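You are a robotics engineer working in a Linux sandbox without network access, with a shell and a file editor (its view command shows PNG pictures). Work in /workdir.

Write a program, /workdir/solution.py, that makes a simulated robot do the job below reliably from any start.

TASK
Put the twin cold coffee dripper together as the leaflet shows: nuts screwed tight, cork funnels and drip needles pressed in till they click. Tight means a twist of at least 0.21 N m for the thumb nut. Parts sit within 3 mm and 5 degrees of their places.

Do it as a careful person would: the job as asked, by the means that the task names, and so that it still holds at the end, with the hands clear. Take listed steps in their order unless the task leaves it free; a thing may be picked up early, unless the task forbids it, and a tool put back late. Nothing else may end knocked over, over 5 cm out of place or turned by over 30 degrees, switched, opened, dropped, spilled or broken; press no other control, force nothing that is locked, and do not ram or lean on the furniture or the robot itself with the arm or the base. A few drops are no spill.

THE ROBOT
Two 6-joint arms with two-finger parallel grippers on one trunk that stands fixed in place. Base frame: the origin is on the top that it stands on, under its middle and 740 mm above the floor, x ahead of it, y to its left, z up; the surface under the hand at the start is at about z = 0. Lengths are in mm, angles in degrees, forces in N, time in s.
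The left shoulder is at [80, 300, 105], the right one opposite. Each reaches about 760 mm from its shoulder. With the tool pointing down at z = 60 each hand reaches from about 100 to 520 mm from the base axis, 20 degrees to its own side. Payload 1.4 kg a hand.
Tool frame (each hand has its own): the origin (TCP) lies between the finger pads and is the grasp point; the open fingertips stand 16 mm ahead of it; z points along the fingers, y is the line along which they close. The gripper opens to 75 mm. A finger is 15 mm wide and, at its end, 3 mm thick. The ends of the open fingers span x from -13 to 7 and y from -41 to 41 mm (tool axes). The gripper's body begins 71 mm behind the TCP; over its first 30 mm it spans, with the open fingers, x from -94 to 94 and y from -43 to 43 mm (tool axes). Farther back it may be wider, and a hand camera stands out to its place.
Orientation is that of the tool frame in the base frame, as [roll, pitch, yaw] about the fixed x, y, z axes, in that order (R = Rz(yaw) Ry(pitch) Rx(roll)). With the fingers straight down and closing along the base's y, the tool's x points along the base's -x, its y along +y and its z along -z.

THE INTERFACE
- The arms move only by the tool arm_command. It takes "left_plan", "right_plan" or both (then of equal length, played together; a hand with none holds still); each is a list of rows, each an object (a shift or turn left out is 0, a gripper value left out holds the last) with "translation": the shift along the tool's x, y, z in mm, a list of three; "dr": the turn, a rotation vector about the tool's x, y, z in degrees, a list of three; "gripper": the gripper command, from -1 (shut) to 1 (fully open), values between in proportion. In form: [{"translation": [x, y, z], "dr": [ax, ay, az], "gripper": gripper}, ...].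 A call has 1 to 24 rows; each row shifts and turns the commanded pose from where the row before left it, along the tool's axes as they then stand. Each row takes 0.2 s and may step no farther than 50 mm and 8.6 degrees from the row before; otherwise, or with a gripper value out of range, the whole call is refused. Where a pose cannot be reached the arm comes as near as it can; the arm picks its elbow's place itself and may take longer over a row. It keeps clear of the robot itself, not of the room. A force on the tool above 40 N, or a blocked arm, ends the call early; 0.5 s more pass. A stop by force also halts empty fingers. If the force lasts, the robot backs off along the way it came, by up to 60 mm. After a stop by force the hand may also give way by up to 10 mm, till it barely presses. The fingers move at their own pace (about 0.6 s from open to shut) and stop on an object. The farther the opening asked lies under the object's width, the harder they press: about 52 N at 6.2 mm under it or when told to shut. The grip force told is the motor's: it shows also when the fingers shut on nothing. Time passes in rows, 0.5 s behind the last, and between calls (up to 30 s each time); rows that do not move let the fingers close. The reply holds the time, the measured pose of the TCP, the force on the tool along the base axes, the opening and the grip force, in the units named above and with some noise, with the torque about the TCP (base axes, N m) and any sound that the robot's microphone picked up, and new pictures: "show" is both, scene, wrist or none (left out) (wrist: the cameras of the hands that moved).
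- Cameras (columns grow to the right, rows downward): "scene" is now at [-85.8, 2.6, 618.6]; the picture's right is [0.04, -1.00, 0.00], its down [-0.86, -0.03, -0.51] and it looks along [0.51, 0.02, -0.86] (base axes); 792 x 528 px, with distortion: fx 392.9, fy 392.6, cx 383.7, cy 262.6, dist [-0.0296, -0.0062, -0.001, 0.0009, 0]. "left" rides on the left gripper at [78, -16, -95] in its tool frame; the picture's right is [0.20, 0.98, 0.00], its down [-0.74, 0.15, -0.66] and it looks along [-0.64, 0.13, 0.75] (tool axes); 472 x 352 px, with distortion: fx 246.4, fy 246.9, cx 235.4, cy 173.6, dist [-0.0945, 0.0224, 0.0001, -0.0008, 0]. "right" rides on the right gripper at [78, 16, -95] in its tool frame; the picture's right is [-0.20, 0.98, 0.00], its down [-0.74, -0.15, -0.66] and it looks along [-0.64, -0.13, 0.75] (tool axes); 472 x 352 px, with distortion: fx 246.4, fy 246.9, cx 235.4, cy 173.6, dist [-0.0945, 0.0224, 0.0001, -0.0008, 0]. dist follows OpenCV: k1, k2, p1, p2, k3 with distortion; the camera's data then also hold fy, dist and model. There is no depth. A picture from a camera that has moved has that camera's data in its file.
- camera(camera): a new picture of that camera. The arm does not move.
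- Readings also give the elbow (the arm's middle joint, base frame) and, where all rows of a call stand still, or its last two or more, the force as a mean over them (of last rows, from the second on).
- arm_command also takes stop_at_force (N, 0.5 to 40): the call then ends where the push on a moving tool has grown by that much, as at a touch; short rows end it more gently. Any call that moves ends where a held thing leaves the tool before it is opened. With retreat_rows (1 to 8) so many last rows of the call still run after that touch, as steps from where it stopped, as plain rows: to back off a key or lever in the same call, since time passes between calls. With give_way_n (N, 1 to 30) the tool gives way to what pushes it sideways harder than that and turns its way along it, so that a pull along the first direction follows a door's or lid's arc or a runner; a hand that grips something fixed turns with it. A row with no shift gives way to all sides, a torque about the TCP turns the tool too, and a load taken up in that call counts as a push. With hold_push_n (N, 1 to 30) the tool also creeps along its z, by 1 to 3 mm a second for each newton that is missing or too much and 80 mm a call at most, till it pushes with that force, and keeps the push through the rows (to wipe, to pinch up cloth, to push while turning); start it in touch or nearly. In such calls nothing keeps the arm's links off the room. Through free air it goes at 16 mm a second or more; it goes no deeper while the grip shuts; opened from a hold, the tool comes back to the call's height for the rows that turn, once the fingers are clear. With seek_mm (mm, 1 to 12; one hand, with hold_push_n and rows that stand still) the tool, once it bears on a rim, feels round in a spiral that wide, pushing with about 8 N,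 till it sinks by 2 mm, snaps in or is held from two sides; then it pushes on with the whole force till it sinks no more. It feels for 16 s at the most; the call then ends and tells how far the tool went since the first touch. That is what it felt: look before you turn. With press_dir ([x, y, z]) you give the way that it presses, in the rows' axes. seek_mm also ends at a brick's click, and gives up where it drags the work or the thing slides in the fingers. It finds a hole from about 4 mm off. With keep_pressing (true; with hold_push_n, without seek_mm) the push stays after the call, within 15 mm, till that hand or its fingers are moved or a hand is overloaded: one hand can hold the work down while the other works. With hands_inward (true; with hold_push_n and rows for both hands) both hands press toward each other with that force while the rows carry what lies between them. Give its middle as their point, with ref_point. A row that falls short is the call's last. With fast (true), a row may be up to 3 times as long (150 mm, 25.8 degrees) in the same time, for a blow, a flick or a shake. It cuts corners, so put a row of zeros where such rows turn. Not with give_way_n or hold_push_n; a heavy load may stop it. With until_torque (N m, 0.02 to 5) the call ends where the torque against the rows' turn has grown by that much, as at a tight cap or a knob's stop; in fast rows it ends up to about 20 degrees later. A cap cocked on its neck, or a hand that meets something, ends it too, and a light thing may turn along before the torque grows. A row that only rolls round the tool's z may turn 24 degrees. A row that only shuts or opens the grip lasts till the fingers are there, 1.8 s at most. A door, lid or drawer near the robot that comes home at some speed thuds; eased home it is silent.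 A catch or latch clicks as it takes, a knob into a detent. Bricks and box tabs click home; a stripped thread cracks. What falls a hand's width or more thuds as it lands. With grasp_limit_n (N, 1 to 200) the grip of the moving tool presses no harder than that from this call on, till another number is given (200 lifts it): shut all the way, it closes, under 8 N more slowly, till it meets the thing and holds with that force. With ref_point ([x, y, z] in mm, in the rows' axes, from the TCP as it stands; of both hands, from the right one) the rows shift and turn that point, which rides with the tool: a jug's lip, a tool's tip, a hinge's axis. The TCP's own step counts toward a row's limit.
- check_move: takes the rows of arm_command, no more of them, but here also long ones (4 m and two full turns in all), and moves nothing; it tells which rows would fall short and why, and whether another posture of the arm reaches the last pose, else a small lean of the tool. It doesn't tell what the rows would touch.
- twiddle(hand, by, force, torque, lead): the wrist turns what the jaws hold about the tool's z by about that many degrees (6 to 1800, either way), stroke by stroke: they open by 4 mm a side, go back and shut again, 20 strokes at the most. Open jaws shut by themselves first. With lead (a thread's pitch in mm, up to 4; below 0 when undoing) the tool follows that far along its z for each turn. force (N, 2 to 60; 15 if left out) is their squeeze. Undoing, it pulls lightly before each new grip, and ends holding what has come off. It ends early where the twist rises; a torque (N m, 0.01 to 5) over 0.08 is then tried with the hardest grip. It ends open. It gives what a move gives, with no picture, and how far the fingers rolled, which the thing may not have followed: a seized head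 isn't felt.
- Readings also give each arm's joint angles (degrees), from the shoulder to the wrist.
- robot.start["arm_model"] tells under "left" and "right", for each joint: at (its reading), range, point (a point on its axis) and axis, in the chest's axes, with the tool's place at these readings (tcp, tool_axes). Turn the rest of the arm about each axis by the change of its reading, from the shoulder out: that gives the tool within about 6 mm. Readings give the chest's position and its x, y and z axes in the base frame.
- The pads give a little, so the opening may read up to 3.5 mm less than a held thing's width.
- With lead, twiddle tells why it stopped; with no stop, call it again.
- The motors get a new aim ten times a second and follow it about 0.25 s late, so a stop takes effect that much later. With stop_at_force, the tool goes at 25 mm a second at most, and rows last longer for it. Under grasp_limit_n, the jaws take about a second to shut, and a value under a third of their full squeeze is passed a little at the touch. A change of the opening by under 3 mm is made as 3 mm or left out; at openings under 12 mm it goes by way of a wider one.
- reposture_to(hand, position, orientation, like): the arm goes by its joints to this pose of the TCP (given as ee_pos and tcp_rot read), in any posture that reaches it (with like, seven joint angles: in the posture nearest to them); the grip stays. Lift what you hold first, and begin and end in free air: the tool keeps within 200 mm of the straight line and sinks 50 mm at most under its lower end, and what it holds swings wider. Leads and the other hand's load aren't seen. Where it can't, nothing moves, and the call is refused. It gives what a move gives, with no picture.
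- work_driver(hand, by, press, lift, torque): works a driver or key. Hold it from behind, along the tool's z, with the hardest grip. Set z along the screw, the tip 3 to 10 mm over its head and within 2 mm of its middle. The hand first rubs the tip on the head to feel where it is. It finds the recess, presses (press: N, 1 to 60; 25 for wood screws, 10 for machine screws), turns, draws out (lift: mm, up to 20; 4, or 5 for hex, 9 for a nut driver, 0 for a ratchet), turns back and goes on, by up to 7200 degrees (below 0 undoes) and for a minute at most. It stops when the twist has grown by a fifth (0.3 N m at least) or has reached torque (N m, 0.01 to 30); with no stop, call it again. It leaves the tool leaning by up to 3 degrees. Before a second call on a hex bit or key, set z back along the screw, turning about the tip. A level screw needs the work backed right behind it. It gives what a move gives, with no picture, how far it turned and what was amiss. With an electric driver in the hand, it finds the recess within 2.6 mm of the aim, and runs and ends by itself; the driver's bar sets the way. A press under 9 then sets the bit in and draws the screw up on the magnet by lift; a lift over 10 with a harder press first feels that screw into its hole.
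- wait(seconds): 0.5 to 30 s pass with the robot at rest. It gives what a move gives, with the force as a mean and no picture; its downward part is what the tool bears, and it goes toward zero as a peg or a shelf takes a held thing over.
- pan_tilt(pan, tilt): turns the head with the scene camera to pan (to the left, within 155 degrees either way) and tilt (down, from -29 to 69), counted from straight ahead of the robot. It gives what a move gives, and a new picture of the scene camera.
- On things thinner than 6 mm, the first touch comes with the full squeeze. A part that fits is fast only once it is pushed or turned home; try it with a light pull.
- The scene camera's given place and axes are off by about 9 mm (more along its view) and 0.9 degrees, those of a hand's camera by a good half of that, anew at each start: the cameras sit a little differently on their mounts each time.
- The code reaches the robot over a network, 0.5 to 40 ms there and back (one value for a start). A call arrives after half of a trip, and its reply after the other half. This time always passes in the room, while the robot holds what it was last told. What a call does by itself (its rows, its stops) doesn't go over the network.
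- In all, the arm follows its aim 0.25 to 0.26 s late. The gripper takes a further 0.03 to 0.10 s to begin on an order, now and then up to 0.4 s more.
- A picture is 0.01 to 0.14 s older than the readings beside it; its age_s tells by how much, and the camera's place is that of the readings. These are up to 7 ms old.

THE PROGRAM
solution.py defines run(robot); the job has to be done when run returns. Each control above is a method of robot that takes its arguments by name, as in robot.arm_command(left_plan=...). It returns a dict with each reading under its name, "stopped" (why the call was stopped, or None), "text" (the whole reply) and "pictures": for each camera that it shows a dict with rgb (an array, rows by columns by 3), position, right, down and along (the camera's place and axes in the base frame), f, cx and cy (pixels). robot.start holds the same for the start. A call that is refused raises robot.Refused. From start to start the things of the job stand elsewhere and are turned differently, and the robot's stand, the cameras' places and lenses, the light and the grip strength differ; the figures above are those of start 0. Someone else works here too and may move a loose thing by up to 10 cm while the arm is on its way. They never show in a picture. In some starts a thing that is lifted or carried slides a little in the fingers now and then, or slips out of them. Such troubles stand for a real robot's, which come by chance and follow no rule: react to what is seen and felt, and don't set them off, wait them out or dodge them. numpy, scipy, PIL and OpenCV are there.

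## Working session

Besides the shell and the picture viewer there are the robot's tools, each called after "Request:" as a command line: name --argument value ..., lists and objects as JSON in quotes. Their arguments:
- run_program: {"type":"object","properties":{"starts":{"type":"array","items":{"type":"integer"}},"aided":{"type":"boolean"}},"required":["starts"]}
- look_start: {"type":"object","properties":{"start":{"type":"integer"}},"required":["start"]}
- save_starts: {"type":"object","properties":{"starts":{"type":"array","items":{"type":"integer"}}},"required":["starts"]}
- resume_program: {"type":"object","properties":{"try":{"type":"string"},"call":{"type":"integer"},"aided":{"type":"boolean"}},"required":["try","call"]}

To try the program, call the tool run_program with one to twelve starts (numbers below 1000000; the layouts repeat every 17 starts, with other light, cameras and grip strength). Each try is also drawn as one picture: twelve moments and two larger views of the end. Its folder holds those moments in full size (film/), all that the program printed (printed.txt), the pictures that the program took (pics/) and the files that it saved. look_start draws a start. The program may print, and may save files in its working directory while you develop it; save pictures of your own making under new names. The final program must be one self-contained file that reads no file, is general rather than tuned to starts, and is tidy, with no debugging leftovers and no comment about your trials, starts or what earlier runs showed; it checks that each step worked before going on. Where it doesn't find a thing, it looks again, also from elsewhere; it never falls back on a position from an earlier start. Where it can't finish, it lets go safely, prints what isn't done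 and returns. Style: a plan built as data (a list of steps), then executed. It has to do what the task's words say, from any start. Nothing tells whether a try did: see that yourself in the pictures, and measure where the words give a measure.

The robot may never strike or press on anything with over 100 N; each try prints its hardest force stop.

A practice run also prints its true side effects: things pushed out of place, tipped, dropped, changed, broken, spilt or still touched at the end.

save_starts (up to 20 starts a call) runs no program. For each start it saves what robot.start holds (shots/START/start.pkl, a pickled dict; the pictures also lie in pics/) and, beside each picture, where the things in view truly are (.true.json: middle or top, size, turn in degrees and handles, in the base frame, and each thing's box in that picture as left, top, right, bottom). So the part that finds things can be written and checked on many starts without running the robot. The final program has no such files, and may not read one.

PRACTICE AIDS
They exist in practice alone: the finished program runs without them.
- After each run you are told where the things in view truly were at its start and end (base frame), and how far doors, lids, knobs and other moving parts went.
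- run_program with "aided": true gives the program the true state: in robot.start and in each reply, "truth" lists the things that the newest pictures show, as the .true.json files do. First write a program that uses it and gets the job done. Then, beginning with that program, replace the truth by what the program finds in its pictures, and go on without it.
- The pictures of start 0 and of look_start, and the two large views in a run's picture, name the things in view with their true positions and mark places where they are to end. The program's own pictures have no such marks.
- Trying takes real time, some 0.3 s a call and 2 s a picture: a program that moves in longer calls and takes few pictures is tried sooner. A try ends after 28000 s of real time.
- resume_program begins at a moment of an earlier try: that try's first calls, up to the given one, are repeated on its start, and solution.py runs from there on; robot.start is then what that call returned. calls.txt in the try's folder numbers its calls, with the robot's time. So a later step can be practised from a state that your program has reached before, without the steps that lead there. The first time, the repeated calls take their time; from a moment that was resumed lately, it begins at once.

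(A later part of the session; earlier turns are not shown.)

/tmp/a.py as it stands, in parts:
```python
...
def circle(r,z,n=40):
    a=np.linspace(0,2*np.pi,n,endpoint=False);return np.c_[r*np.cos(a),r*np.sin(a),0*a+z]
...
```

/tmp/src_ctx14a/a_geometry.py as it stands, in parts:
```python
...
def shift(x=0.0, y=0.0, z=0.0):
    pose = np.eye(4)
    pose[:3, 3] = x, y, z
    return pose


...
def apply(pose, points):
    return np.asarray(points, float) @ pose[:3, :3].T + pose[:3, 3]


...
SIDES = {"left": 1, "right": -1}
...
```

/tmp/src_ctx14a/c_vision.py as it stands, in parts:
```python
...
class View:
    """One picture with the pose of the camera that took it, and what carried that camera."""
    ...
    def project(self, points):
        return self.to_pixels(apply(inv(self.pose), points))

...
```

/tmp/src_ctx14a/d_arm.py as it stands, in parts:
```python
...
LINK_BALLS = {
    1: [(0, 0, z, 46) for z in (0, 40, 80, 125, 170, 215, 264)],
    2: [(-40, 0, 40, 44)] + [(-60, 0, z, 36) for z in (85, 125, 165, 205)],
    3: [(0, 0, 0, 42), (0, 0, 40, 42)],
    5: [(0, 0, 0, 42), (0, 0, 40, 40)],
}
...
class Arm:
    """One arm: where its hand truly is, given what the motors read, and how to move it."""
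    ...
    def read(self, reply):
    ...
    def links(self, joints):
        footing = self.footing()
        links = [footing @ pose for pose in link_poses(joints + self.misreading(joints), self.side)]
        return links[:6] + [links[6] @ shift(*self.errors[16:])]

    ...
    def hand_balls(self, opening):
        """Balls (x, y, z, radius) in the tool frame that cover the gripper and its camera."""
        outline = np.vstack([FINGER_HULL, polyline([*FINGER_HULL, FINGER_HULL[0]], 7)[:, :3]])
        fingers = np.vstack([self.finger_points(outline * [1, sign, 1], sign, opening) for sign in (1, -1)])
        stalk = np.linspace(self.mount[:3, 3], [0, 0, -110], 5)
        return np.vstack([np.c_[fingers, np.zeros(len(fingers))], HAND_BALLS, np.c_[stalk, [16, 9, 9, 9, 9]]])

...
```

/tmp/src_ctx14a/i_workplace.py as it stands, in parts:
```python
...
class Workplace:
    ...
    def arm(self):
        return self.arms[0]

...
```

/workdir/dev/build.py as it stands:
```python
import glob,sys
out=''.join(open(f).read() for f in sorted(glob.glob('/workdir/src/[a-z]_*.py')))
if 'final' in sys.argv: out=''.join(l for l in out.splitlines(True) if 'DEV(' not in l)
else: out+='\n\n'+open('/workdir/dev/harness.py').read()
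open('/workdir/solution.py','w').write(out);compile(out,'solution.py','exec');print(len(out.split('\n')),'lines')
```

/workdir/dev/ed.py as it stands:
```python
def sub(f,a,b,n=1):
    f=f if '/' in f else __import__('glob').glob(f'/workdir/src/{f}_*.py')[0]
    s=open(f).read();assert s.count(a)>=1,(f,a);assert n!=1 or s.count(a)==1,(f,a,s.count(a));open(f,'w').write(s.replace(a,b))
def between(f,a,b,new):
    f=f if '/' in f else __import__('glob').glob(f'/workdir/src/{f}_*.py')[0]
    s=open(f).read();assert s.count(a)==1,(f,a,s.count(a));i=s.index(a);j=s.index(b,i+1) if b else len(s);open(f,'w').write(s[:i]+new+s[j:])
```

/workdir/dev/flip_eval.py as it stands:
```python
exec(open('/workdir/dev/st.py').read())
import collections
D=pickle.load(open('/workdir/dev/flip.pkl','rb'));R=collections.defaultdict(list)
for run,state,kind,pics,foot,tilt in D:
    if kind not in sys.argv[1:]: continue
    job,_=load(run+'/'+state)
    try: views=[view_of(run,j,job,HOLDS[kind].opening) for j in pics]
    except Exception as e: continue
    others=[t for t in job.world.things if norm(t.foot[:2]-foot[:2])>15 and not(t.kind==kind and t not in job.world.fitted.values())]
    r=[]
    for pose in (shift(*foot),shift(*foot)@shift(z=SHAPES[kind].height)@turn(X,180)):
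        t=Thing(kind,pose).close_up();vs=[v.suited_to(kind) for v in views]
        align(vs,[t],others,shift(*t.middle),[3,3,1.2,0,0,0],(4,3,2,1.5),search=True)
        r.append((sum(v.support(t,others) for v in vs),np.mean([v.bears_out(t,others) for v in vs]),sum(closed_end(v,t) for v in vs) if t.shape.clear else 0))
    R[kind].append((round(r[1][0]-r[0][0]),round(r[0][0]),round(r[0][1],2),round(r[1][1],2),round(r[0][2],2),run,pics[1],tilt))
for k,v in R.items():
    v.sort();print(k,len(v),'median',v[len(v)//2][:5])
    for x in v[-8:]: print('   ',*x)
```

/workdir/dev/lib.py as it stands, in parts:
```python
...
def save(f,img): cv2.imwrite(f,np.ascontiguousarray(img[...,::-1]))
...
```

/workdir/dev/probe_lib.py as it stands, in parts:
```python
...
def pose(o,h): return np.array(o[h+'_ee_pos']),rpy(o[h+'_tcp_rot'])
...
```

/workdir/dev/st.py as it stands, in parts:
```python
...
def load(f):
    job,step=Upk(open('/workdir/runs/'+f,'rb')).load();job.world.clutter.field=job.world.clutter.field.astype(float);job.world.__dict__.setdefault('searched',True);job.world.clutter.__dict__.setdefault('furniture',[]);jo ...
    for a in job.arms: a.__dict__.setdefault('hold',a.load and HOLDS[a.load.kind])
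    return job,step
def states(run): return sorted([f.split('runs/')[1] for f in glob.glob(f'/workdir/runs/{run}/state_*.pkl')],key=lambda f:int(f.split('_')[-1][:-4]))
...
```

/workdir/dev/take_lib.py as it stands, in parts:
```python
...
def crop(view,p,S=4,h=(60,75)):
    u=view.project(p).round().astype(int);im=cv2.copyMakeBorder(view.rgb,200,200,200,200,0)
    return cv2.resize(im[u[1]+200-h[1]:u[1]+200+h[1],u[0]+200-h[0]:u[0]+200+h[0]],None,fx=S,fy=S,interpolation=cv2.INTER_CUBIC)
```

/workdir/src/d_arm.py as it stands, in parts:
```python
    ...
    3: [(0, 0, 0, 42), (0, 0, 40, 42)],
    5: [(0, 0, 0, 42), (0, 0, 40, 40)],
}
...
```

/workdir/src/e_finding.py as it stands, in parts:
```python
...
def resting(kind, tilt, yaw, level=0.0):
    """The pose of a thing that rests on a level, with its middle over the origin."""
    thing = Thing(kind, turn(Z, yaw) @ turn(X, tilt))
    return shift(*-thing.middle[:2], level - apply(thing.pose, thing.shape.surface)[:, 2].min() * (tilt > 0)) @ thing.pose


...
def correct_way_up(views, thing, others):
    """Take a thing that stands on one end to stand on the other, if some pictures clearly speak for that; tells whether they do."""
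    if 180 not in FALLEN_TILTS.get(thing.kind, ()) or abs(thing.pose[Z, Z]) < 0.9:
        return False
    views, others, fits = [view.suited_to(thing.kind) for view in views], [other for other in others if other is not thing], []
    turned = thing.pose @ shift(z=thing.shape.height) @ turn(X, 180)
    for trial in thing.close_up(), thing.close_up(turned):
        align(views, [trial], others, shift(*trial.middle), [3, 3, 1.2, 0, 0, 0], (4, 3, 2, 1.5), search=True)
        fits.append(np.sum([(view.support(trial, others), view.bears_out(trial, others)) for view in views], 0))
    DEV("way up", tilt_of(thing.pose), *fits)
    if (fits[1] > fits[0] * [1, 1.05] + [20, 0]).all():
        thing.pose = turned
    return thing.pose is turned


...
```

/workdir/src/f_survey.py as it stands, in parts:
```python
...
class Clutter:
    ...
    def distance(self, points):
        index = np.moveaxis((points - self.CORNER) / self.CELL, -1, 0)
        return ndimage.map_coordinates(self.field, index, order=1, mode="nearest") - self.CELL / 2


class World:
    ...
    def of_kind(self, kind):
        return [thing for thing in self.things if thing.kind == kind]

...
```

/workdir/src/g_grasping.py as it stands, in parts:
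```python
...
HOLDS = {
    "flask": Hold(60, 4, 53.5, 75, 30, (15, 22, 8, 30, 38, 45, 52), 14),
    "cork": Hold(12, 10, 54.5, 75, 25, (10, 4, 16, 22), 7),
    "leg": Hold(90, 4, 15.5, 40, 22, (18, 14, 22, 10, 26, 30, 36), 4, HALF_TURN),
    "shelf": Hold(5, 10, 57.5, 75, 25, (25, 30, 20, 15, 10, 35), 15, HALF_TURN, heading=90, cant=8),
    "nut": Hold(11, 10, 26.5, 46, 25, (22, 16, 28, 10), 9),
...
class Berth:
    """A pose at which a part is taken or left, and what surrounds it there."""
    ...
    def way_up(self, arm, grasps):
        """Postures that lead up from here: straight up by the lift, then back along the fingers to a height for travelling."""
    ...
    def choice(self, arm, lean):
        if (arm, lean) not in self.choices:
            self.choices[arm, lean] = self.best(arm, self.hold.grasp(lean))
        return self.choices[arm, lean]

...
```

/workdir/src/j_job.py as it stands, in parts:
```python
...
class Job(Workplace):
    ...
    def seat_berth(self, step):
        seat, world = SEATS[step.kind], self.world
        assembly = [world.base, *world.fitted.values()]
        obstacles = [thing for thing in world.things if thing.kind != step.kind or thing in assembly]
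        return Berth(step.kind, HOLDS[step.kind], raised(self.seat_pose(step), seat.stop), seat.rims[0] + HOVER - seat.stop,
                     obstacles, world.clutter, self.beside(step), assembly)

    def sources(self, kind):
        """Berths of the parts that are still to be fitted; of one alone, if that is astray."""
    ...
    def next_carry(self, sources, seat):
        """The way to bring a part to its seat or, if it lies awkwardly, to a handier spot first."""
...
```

View /workdir/runs/057_start57/film.png

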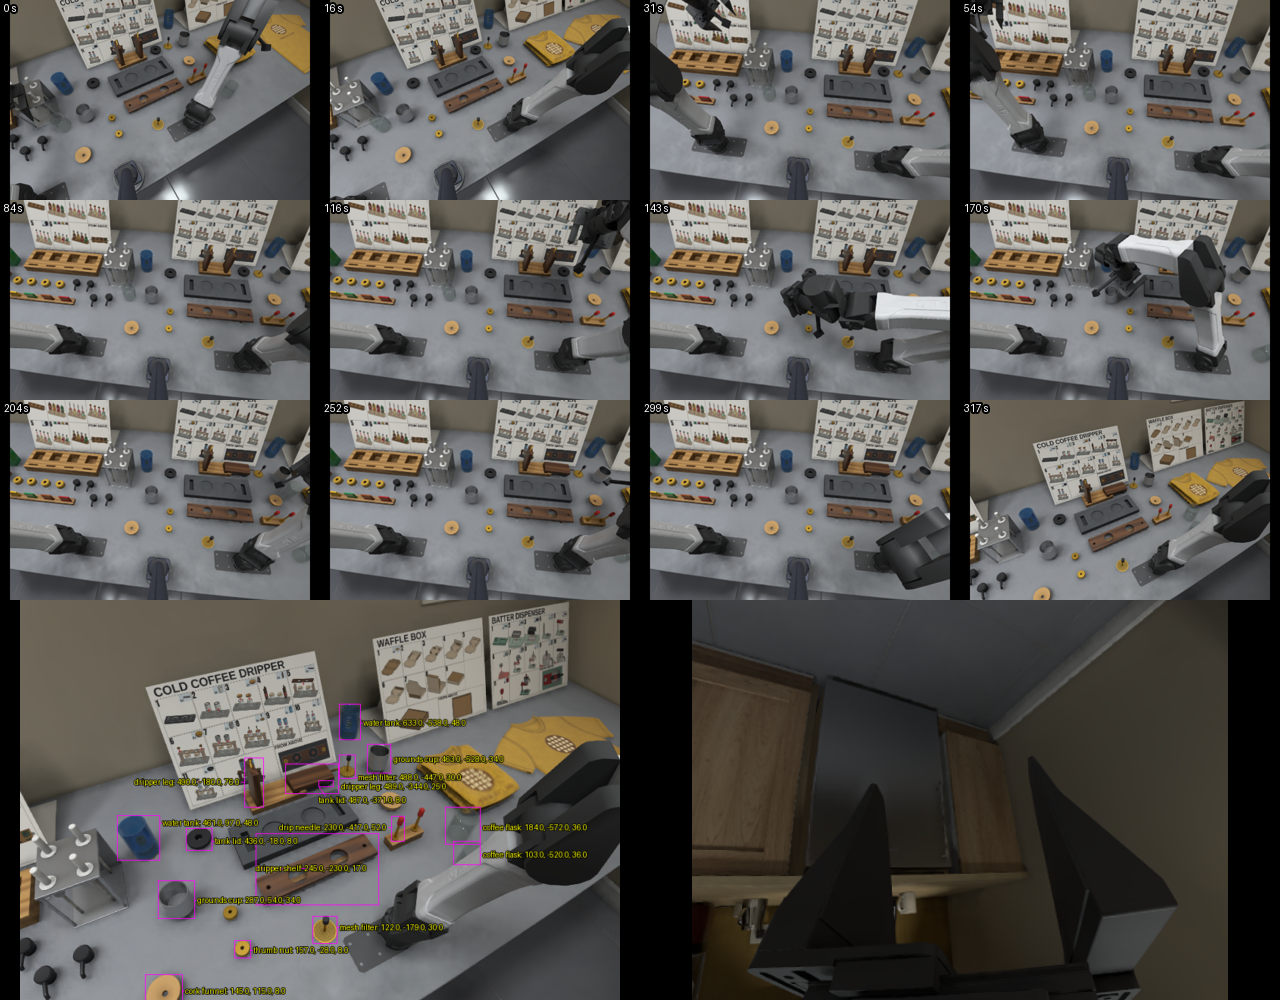

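```bash
cd /workdir; grep -E "heard|thud" runs/057_start57/log.txt runs/056_start57/log.txt | cut -c1-200; sed -n '/NOTE invert flask/,/lost flask/p' runs/057_start57/log.txt | grep -v "pic \|review\|inhand" | cut -c1-150 | head -70
```

```text
NOTE invert flask
take flask [287.05 160.08  -0.  ] right 35.37 60.0 50.0 to [314.54  25.46  27.  ] 90.0
route 3 [ 78.32 -17.59 126.22  11.89  24.21  13.22]
  #26 arm_command right t=115.7 real=10.3 rows=24 F=[2.0, -0.3, 2.3] w=75.1 
  #27 arm_command right t=119.6 real=5.7 rows=17 F=[0.6, 0.2, 1.2] w=75.1 
  #28 arm_command right t=121.7 real=2.7 rows=8 F=[-1.3, -3.2, 0.1] w=75.1 
  #29 arm_command right t=123.8 real=2.8 rows=7 F=[0.3, 1.8, 0.5] w=75.1 
take flask [297.75 165.69  -0.  ] right 33.08 65.0 50.0 to [314.54  25.46  27.  ] 90.0
route 1 [ 78.1  -19.27 134.18   0.17  25.24  10.82]
  #30 arm_command right t=133.6 real=7.9 rows=3 F=[0.7, 3.2, 1.2] w=75.1 
  #31 arm_command right t=135.8 real=2.4 rows=8 F=[-1.4, -0.9, 0.4] w=75.1 
pinpoint [-5.78 -4.94  1.45]
   truth flask [292.0, 150.0, 36.0] [0.0, 72.0] tilt 0 yaw -19.0 | believed-true [ 0.59 11.78] 1.5 tilt 0.0
  #32 arm_command right t=137.5 real=1.3 rows=4 F=[-0.7, -0.4, 1.3] w=75.1 
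settle [0.09 1.45 6.17] [-0.7, -0.4, 1.3]
  #33 arm_command right t=138.2 real=0.7 rows=1 F=[-0.8, -0.6, 1.5] w=75.1 
settle [0.08 0.09 1.03] [-0.8, -0.6, 1.5]
  #34 arm_command right t=140.0 real=2.2 rows=5 F=[-0.2, 0.6, 0.5] w=53.1 
gripped 53.1 [ 1.53 -0.81 -0.19  0.14  0.41 -0.24]
  #35 arm_command right t=142.7 real=4.3 rows=11 F=[1.7, 1.6, -0.1] w=53.1 
   truth flask [201.0, 36.0, 122.0] [85.0, 160.0] tilt 2 yaw -20.0 | believed-true [-1.91 14.29] 3.8 tilt 1.6
bring 19.58 -45.0
route 4 [ 22.42  27.09  73.47  77.08 -24.18  63.58]
  #36 arm_command right t=148.2 real=7.4 rows=24 F=[-5.4, -2.1, -4.0] w=53.1 
  #37 arm_command right t=149.2 real=1.8 rows=2 F=[-3.3, -1.3, -2.9] w=53.1 
   truth flask [355.0, -46.0, 140.0] [101.0, 180.0] tilt 86 yaw -132.0 | believed-true [-2.25 10.71] 30.7 tilt 86.0
  #38 arm_command right t=151.4 real=4.0 rows=8 F=[-0.1, -0.1, 0.8] w=53.1 
   truth flask [348.0, -14.0, 63.0] [27.0, 98.0] tilt 89 yaw -135.0 | believed-true [-5.86 11.5 ] 28.9 tilt 89.2
  #39 arm_command right t=152.8 real=2.2 rows=4 F=[0.7, -0.3, 0.2] w=53.1 
poise [ 2.03 -2.57  0.32]
  #40 arm_command right t=154.2 real=1.7 rows=4 F=[0.4, -0.6, 0.9] w=53.1 
poise [ 1.49 -0.67 -0.05]
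  #41 arm_command right t=155.7 real=2.2 rows=5 F=[0.6, 0.6, -0.6] w=53.1 
lower [ 0.24 -0.59 -5.48 -0.31 -0.18  0.02] -5 -1.5
  #42 arm_command right t=156.6 real=1.4 rows=2 F=[0.7, 0.3, 2.2] w=52.7 
lower [-0.92  1.4  -7.34  0.35  0.02 -0.07] -11 -7.5
  #43 arm_command right t=157.3 real=0.9 rows=1 F=[1.8, 1.8, 0.9] w=52.7 
  #44 arm_command right t=158.9 real=1.4 rows=4 F=[2.4, 1.1, 1.8] w=74.7 
  #45 arm_command right t=161.6 real=2.9 rows=11 F=[-0.8, 0.4, -1.6] w=74.9 
take flask [313.63  26.81  27.  ] right 38.4 115.0 -45.0 to [ 380. -540.   72.] 180.0
route 2 [ 60.37  21.75  73.99  79.34  24.66 105.17]
  #46 arm_command right t=166.4 real=3.5 rows=12 F=[-2.2, -3.5, -1.6] w=74.9 
  #47 arm_command right t=168.8 real=2.2 rows=8 F=[-0.5, -0.1, 1.6] w=74.9 
pinpoint [-3.97  2.02  1.  ]
   truth flask [341.0, -14.0, 27.0] [-10.0, 64.0] tilt 90 yaw -136.0 | believed-true [-6.93 13.21] 38.0 tilt 90.0
  #48 arm_command right t=170.4 real=1.2 rows=4 F=[0.0, -0.1, 1.3] w=74.9 
settle [0.86 0.6  6.09] [0.0, -0.1, 1.3]
  #49 arm_command right t=171.2 real=1.3 rows=1 F=[0.2, -0.2, 0.1] w=74.9 
settle [-0.12 -0.4   0.26] [0.2, -0.2, 0.1]
  #50 arm_command right t=172.9 real=1.8 rows=5 F=[1.1, 0.3, 1.0] w=53.3 
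gripped 53.3 [-0.05  0.7  -0.77 -0.01  0.02  0.03]
  #51 arm_command right t=175.6 real=3.8 rows=11 F=[0.9, -0.4, -2.6] w=53.3 
   truth flask [303.0, 2.0, 123.0] [84.0, 162.0] tilt 92 yaw -136.0 | believed-true [-6.42 12.46] 42.1 tilt 91.7
bring 15.43 80.0
route 3 [ 11.56  27.87  97.41  81.19  63.68 -39.55]
  #52 arm_command right t=181.4 real=7.8 rows=24 F=[-4.1, -1.4, -2.0] w=53.3 
  #53 arm_command right t=182.3 real=2.3 rows=2 F=[-2.4, -1.4, -0.7] w=53.3 
   truth flask [390.0, -402.0, 123.0] [76.0, 169.0] tilt 161 yaw -42.0 | believed-true [-3.07  9.06] 83.3 tilt 159.8
  #54 arm_command right t=184.6 real=3.6 rows=8 F=[-0.7, 0.1, -0.2] w=53.3 {'the right forearm leant on something, up to 28 N': ''}
   truth flask [380.0, -549.0, 63.0] [26.0, 99.0] tilt 179 yaw -41.0 | believed-true [-0.94  9.69] 75.8 tilt 178.5
  #55 arm_command right t=186.1 real=2.2 rows=4 F=[-1.3, 0.7, 0.3] w=53.3 
poise [-0.76 -0.46 -0.39]
  #56 arm_command right t=187.6 real=2.5 rows=5 F=[-1.5, 1.2, 6.0] w=53.3 
lower [ 3.09  1.24  9.   -0.87  0.74  0.91] -5 -1.5
  #57 arm_command right t=188.4 real=1.1 rows=1 F=[1.0, 1.2, -0.8] w=53.3 
  #58 arm_command right t=190.1 real=1.5 rows=4 F=[2.3, 0.8, 0.5] w=75.1 
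  #59 arm_command right t=192.6 real=2.3 rows=10 F=[-2.1, -1.9, -0.8] w=75.1 
lost flask [ 382.99 -538.95   72.  ]
```

```bash
cd /workdir; grep -l "leant" runs/*/log.txt | tr '\n' ' '; echo; grep -h -o "the [a-z]* [a-z ]* leant on[^']*" runs/*/log.txt | sed 's/[0-9]\+/N/' | sort | uniq -c; grep "leant" runs/0{39,4,5}*/log.txt | cut -c1-200; grep -h -o "{'[^']*'" runs/0{4,5}*/log.txt | sed 's/[0-9]\+/N/g' | sort | uniq -c | sort -rn | head -20
```

```text
runs/056_start57/log.txt runs/057_start57/log.txt 
      2 the right forearm leant on something, up to N N
runs/056_start57/log.txt:  #44 arm_command right t=150.4 real=5.0 rows=8 F=[0.8, -0.1, 0.5] w=54.7 {'the right forearm leant on something, up to 25 N': ''}
runs/057_start57/log.txt:  #54 arm_command right t=184.6 real=3.6 rows=8 F=[-0.7, 0.1, -0.2] w=53.3 {'the right forearm leant on something, up to 28 N': ''}
    572 {'stops so far'
    144 {'taken'
    144 {'heard'
     15 {'stopped'
      6 {'left hand out of reach, approached as far as the arm can'
      2 {'the right forearm leant on something, up to N N'
      2 {'right hand out of reach, approached as far as the arm can'
```

```bash
cd /workdir; export OMP_NUM_THREADS=1 OPENBLAS_NUM_THREADS=1; cat > /tmp/g.py <<'E'
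exec(open('/workdir/dev/st.py').read())
job,step=load(states('057_start57')[0]);arm=[a for a in job.arms if a.name=='right'][0]
legs=job.world.of_kind('leg');print([l.foot for l in legs])
hold=HOLDS['inverted flask']
b=Berth('flask',hold,shift(380,-540,0)@resting('flask',180,0),30,job.world.things,job.world.clutter,mates=[])
for lean in (115,-115):
  m,g=b.choice(arm,lean);way=b.way_up(arm,g);print(lean,m,way[-1])
  if m<-100: continue
  for j in way[::-1]:
    L=arm.links(j);out=[]
    for link,balls in list(LINK_BALLS.items())[1:]+[(6,arm.hand_balls(53))]:
        bb=np.array(balls,float);P=apply(L[link],bb[:,:3]);d=np.min([l.distance(P) for l in legs],0)-bb[:,3];out.append((link,round(d.min()),P[d.argmin()].round()))
    print('  ',j.round(),out)
E
python3 /tmp/g.py
```

```text
[array([ 487.52, -168.64,    4.  ]), array([ 488.35, -268.7 ,    4.  ])]
115 16.036639938794394 [ 11.58  27.89  97.34  81.26  63.65 -39.53]
   [ 12.  28.  97.  81.  64. -40.] [(2, 117, array([ 404., -221.,  268.])), (3, 62, array([ 418., -218.,  210.])), (5, 34, array([ 401., -258.,  164.])), (6, 9, array([ 436., -293.,  128.]))]
   [  7.  28. 100.  72.  64. -51.] [(2, 103, array([ 405., -251.,  259.])), (3, 41, array([ 421., -249.,  197.])), (5, 21, array([ 407., -287.,  150.])), (6, 28, array([ 440., -320.,  110.]))]
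   [  2.  27. 103.  62.  64. -63.] [(2, 97, array([ 402., -280.,  251.])), (3, 32, array([ 422., -279.,  186.])), (5, 15, array([ 414., -280.,  153.])), (6, 54, array([ 440., -349.,   94.]))]
   [ -3.  27. 106.  53.  64. -75.] [(2, 99, array([ 397., -309.,  242.])), (3, 33, array([ 420., -310.,  175.])), (5, 17, array([ 415., -310.,  141.])), (6, 83, array([ 438., -378.,   80.]))]
   [ -8.  27. 109.  43.  65. -87.] [(2, 110, array([ 388., -336.,  234.])), (3, 47, array([ 415., -340.,  165.])), (5, 37, array([ 414., -340.,  131.])), (6, 113, array([ 433., -407.,   67.]))]
   [-13.  27. 112.  34.  65. -98.] [(2, 123, array([ 378., -363.,  225.])), (3, 70, array([ 407., -369.,  156.])), (5, 64, array([ 410., -369.,  122.])), (6, 143, array([ 425., -437.,   57.]))]
   [-13.  28. 113.  32.  65. -98.] [(2, 118, array([ 378., -363.,  219.])), (3, 68, array([ 407., -369.,  148.])), (5, 64, array([ 410., -369.,  114.])), (6, 143, array([ 425., -437.,   49.]))]
   [-13.  29. 113.  31.  65. -98.] [(2, 113, array([ 379., -363.,  212.])), (3, 67, array([ 407., -369.,  141.])), (5, 64, array([ 410., -369.,  107.])), (6, 143, array([ 425., -437.,   42.]))]
   [-13.  30. 114.  29.  65. -98.] [(2, 109, array([ 380., -363.,  205.])), (3, 65, array([ 407., -369.,  133.])), (5, 64, array([ 410., -369.,   99.])), (6, 143, array([ 425., -437.,   34.]))]
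   [-13.  31. 114.  27.  65. -98.] [(2, 105, array([ 381., -363.,  198.])), (3, 65, array([ 407., -369.,  126.])), (5, 64, array([ 410., -369.,   92.])), (6, 143, array([ 425., -437.,   27.]))]
-115 26.417979642771083 [  5.14 -19.56 127.89  41.12  61.28  56.37]
   [  5. -20. 128.  41.  61.  56.] [(2, 301, array([ 210., -279.,  346.])), (3, 221, array([ 266., -274.,  298.])), (5, 173, array([ 295., -306.,  251.])), (6, 127, array([ 359., -333.,  174.]))]
   [ -1. -16. 129.  30.  57.  49.] [(2, 280, array([ 225., -294.,  332.])), (3, 198, array([ 284., -294.,  282.])), (5, 153, array([ 315., -328.,  236.])), (6, 116, array([ 372., -335.,  167.]))]
   [ -7. -12. 131.  19.  53.  42.] [(2, 263, array([ 237., -312.,  317.])), (3, 181, array([ 297., -318.,  266.])), (5, 142, array([ 330., -354.,  222.])), (6, 113, array([ 339., -320.,   95.]))]
   [-13.  -9. 133.   8.  49.  35.] [(2, 250, array([ 245., -332.,  301.])), (3, 171, array([ 305., -344.,  250.])), (5, 141, array([ 329., -349.,  226.])), (6, 116, array([ 350., -348.,   81.]))]
   [-18.  -5. 134.  -2.  45.  28.] [(2, 241, array([ 250., -353.,  285.])), (3, 170, array([ 309., -372.,  234.])), (5, 145, array([ 334., -380.,  212.])), (6, 132, array([ 356., -381.,   68.]))]
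   [-24.  -1. 136. -13.  41.  21.] [(2, 239, array([ 251., -375.,  268.])), (3, 177, array([ 307., -400.,  218.])), (5, 159, array([ 333., -411.,  199.])), (6, 159, array([ 356., -416.,   54.]))]
   [-24.  -0. 137. -15.  41.  21.] [(2, 235, array([ 252., -375.,  262.])), (3, 174, array([ 307., -400.,  210.])), (5, 156, array([ 333., -411.,  191.])), (6, 159, array([ 356., -416.,   47.]))]
   [-24.   1. 138. -17.  41.  21.] [(2, 231, array([ 252., -376.,  255.])), (3, 171, array([ 307., -400.,  203.])), (5, 154, array([ 333., -411.,  184.])), (6, 159, array([ 356., -416.,   39.]))]
   [-24.   2. 139. -20.  41.  21.] [(2, 227, array([ 253., -376.,  249.])), (3, 168, array([ 307., -400.,  195.])), (5, 152, array([ 333., -411.,  176.])), (6, 159, array([ 356., -416.,   32.]))]
   [-24.   3. 139. -22.  41.  21.] [(2, 223, array([ 255., -377.,  242.])), (3, 166, array([ 307., -400.,  188.])), (5, 150, array([ 333., -411.,  169.])), (6, 159, array([ 356., -416.,   24.]))]
```

```bash
cd /workdir; export OMP_NUM_THREADS=1 OPENBLAS_NUM_THREADS=1; ls shots | tr '\n' ' '; ls runs/057_start57/film; cat > /tmp/g.py <<'E'
exec(open('/workdir/dev/st.py').read())
ims=[]
for s in sys.argv[1:]:
  class R: start=pickle.load(open(f'/workdir/shots/{s}/start.pkl','rb'))
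  v=View(R.start['pictures']['scene']);S=3;img=cv2.resize(v.rgb,None,fx=S,fy=S,interpolation=cv2.INTER_CUBIC)
  img=np.uint8(255*(img/255.)**0.6)
  for name in SIDES:
    arm=Arm(R,name);L=arm.links(arm.joints)
    for link,balls in list(LINK_BALLS.items())[1:]+[(4,[(-40,0,0,34)])]:
        for b in balls:
            P=apply(L[link],np.array(b[:3],float));u=v.project(P[None])[0]*S;r=b[3]*v.focal[0]/((P-v.eye)@v.pose[:3,2])*S
            cv2.circle(img,tuple(u.astype(int)),int(r),(255,0,0) if link==4 else (0,255,0),1,cv2.LINE_AA)
    u=v.project(L[4][None,:3,3])[0]*S
    if 0<u[0]<img.shape[1]:
        x,y=np.clip(u.astype(int)-300,0,np.array(img.shape[1::-1])-600);ims.append(img[y:y+600,x:x+600])
cv2.imwrite('/tmp/m.png',np.hstack(ims[:3])[...,::-1])
E
python3 /tmp/g.py 0 3 6
```

```text
0 1 10 11 12 13 14 15 16 2 3 4 5 6 7 8 9 00_0s.png
01_16s.png
02_31s.png
03_54s.png
04_84s.png
05_116s.png
06_143s.png
07_170s.png
08_204s.png
09_252s.png
10_299s.png
11_317s.png
```

View /tmp/m.png

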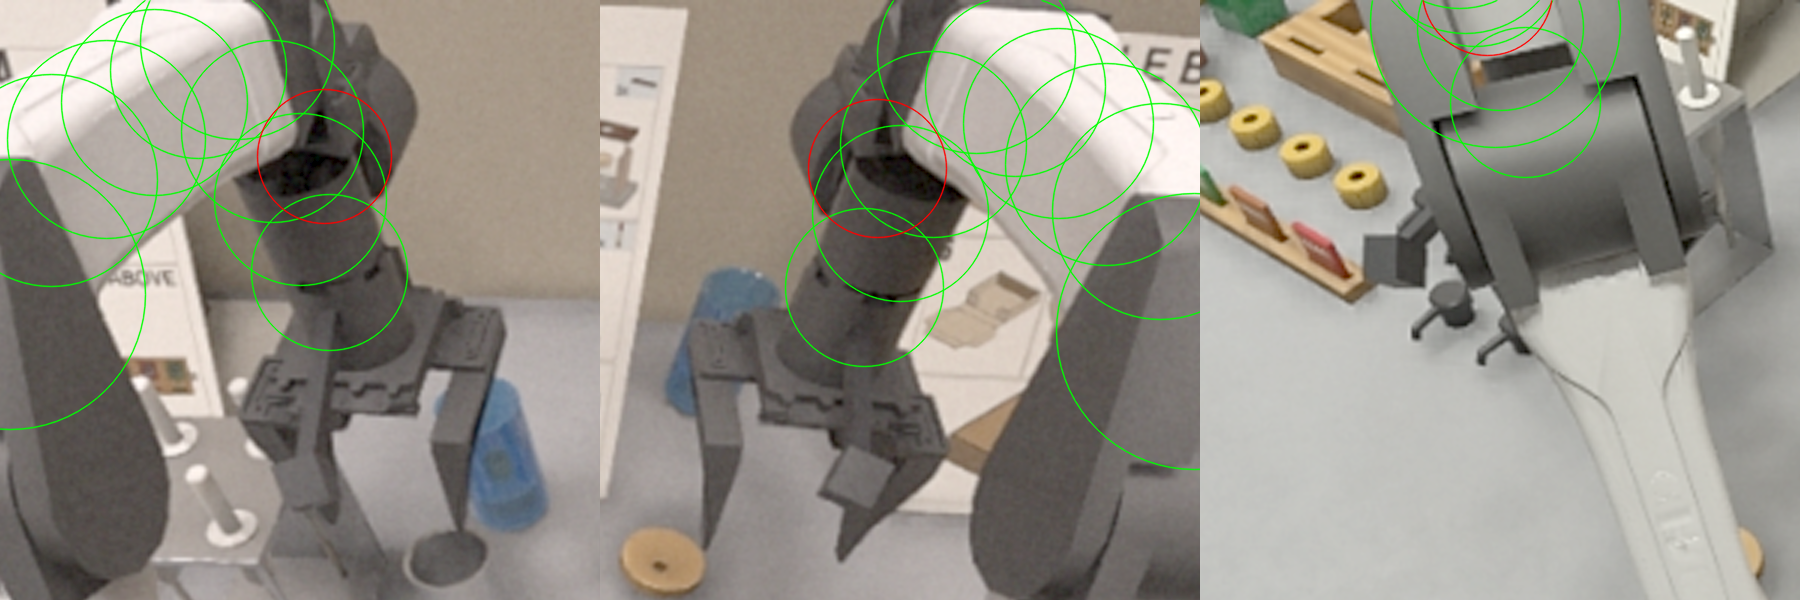

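```bash
cd /workdir; python3 - <<'E'
from PIL import Image
import numpy as np
a=Image.open('runs/057_start57/film/06_143s.png');b=Image.open('runs/057_start57/film/07_170s.png');print(a.size)
w,h=a.size
def c(im,box): 
    x=np.array(im.convert('RGB').crop([int(v) for v in np.array(box)*[w,h,w,h]]).resize((750,600),Image.BICUBIC));return np.uint8(255*(x/255.)**0.55)
Image.fromarray(np.hstack([c(a,(0.33,0.25,0.75,0.75)),c(b,(0.33,0.1,0.75,0.6))])).save('/tmp/m.png')
E
```

```text
(640, 400)
```

View /tmp/m.png

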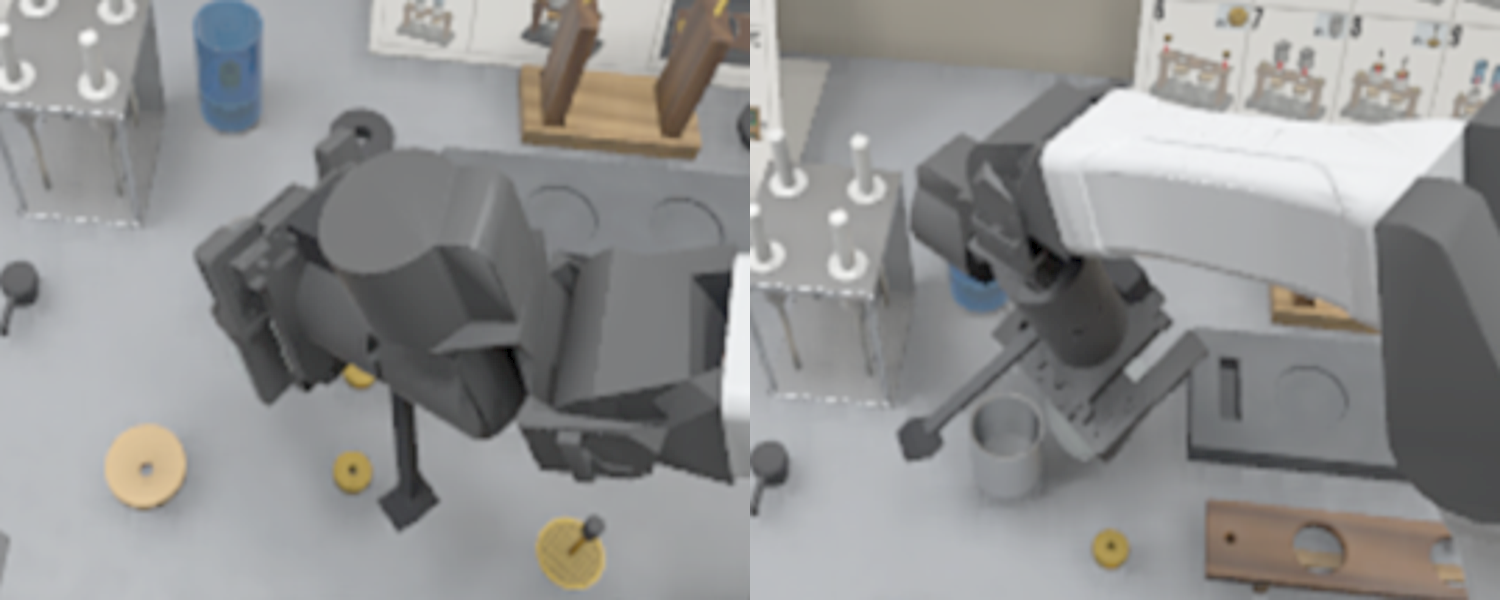

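```bash
cd /workdir; export OMP_NUM_THREADS=1 OPENBLAS_NUM_THREADS=1; python3 - <<'E'
exec(open('/workdir/dev/ed.py').read())
sub('d','''    5: [(0, 0, 0, 42), (0, 0, 40, 40)],''','''    4: [(-45, 0, 0, 34), (-72, 0, 0, 34)],
    5: [(0, 0, 0, 42), (0, 0, 40, 40)],''')
sub('e','fits[0] * [1, 1.05] + [20, 0]','fits[0] * [1, 1.12] + [28, 0]')
E
python3 dev/build.py; cat > /tmp/cmp.py <<'E'
exec(open('/workdir/dev/st.py').read())
new=LINK_BALLS[4]
for run in sys.argv[1:]:
  for f in states(run):
    job,step=load(f)
    if job.arm.load or not job.world.searched or step.action!='fit' or step.key in job.world.fitted: continue
    r=[]
    for balls in ([(0,0,0,1)],new):
        LINK_BALLS[4]=balls
        try: c=job.next_carry(job.sources(step.kind),job.seat_berth(step));r.append(round(c.merit))
        except Exception as e: r.append(str(e))
    if r[0]!=r[1]: print(f,step,r,flush=True)
  print(run,'done',flush=True)
E
(timeout 560 python3 /tmp/cmp.py 054_start47 054_start48 054_start50 054_start52 > /tmp/o1 2>&1 &) ; timeout 400 python3 /tmp/cmp.py 054_start53 054_start54 054_start55 > /tmp/o2 2>&1;  timeout 150 python3 dev/flip_eval.py nut; cat /tmp/o1 /tmp/o2
```

```text
2591 lines
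nut 52 median (3, 96, np.float64(0.72), np.float64(0.31), 0)
    12 90 0.85 0.33 0 052_start28 v110_look.jpg 0.0
    14 84 0.8 0.38 0 054_start56 v083_look.jpg None
    14 89 0.84 0.34 0 052_start28 v100_look.jpg 0.0
    54 79 0.56 0.64 0 054_start51 v137_look.jpg None
    55 79 0.59 0.69 0 054_start51 v097_look.jpg None
    57 77 0.62 0.7 0 054_start51 v125_look.jpg None
    58 73 0.46 0.55 0 054_start51 v091_look.jpg None
    58 77 0.63 0.7 0 054_start51 v130_look.jpg None
054_start47 done
054_start48/state_355.pkl fit the right filter [52, 50]
054_start48 done
054_start50/state_78.pkl fit the right cork [52, 50]
054_start50/state_148.pkl fit the left nut [51, 50]
054_start50/state_206.pkl fit the right nut [35, 38]
054_start50 done
054_start52 done
054_start53 done
054_start54 done
054_start55 done
```

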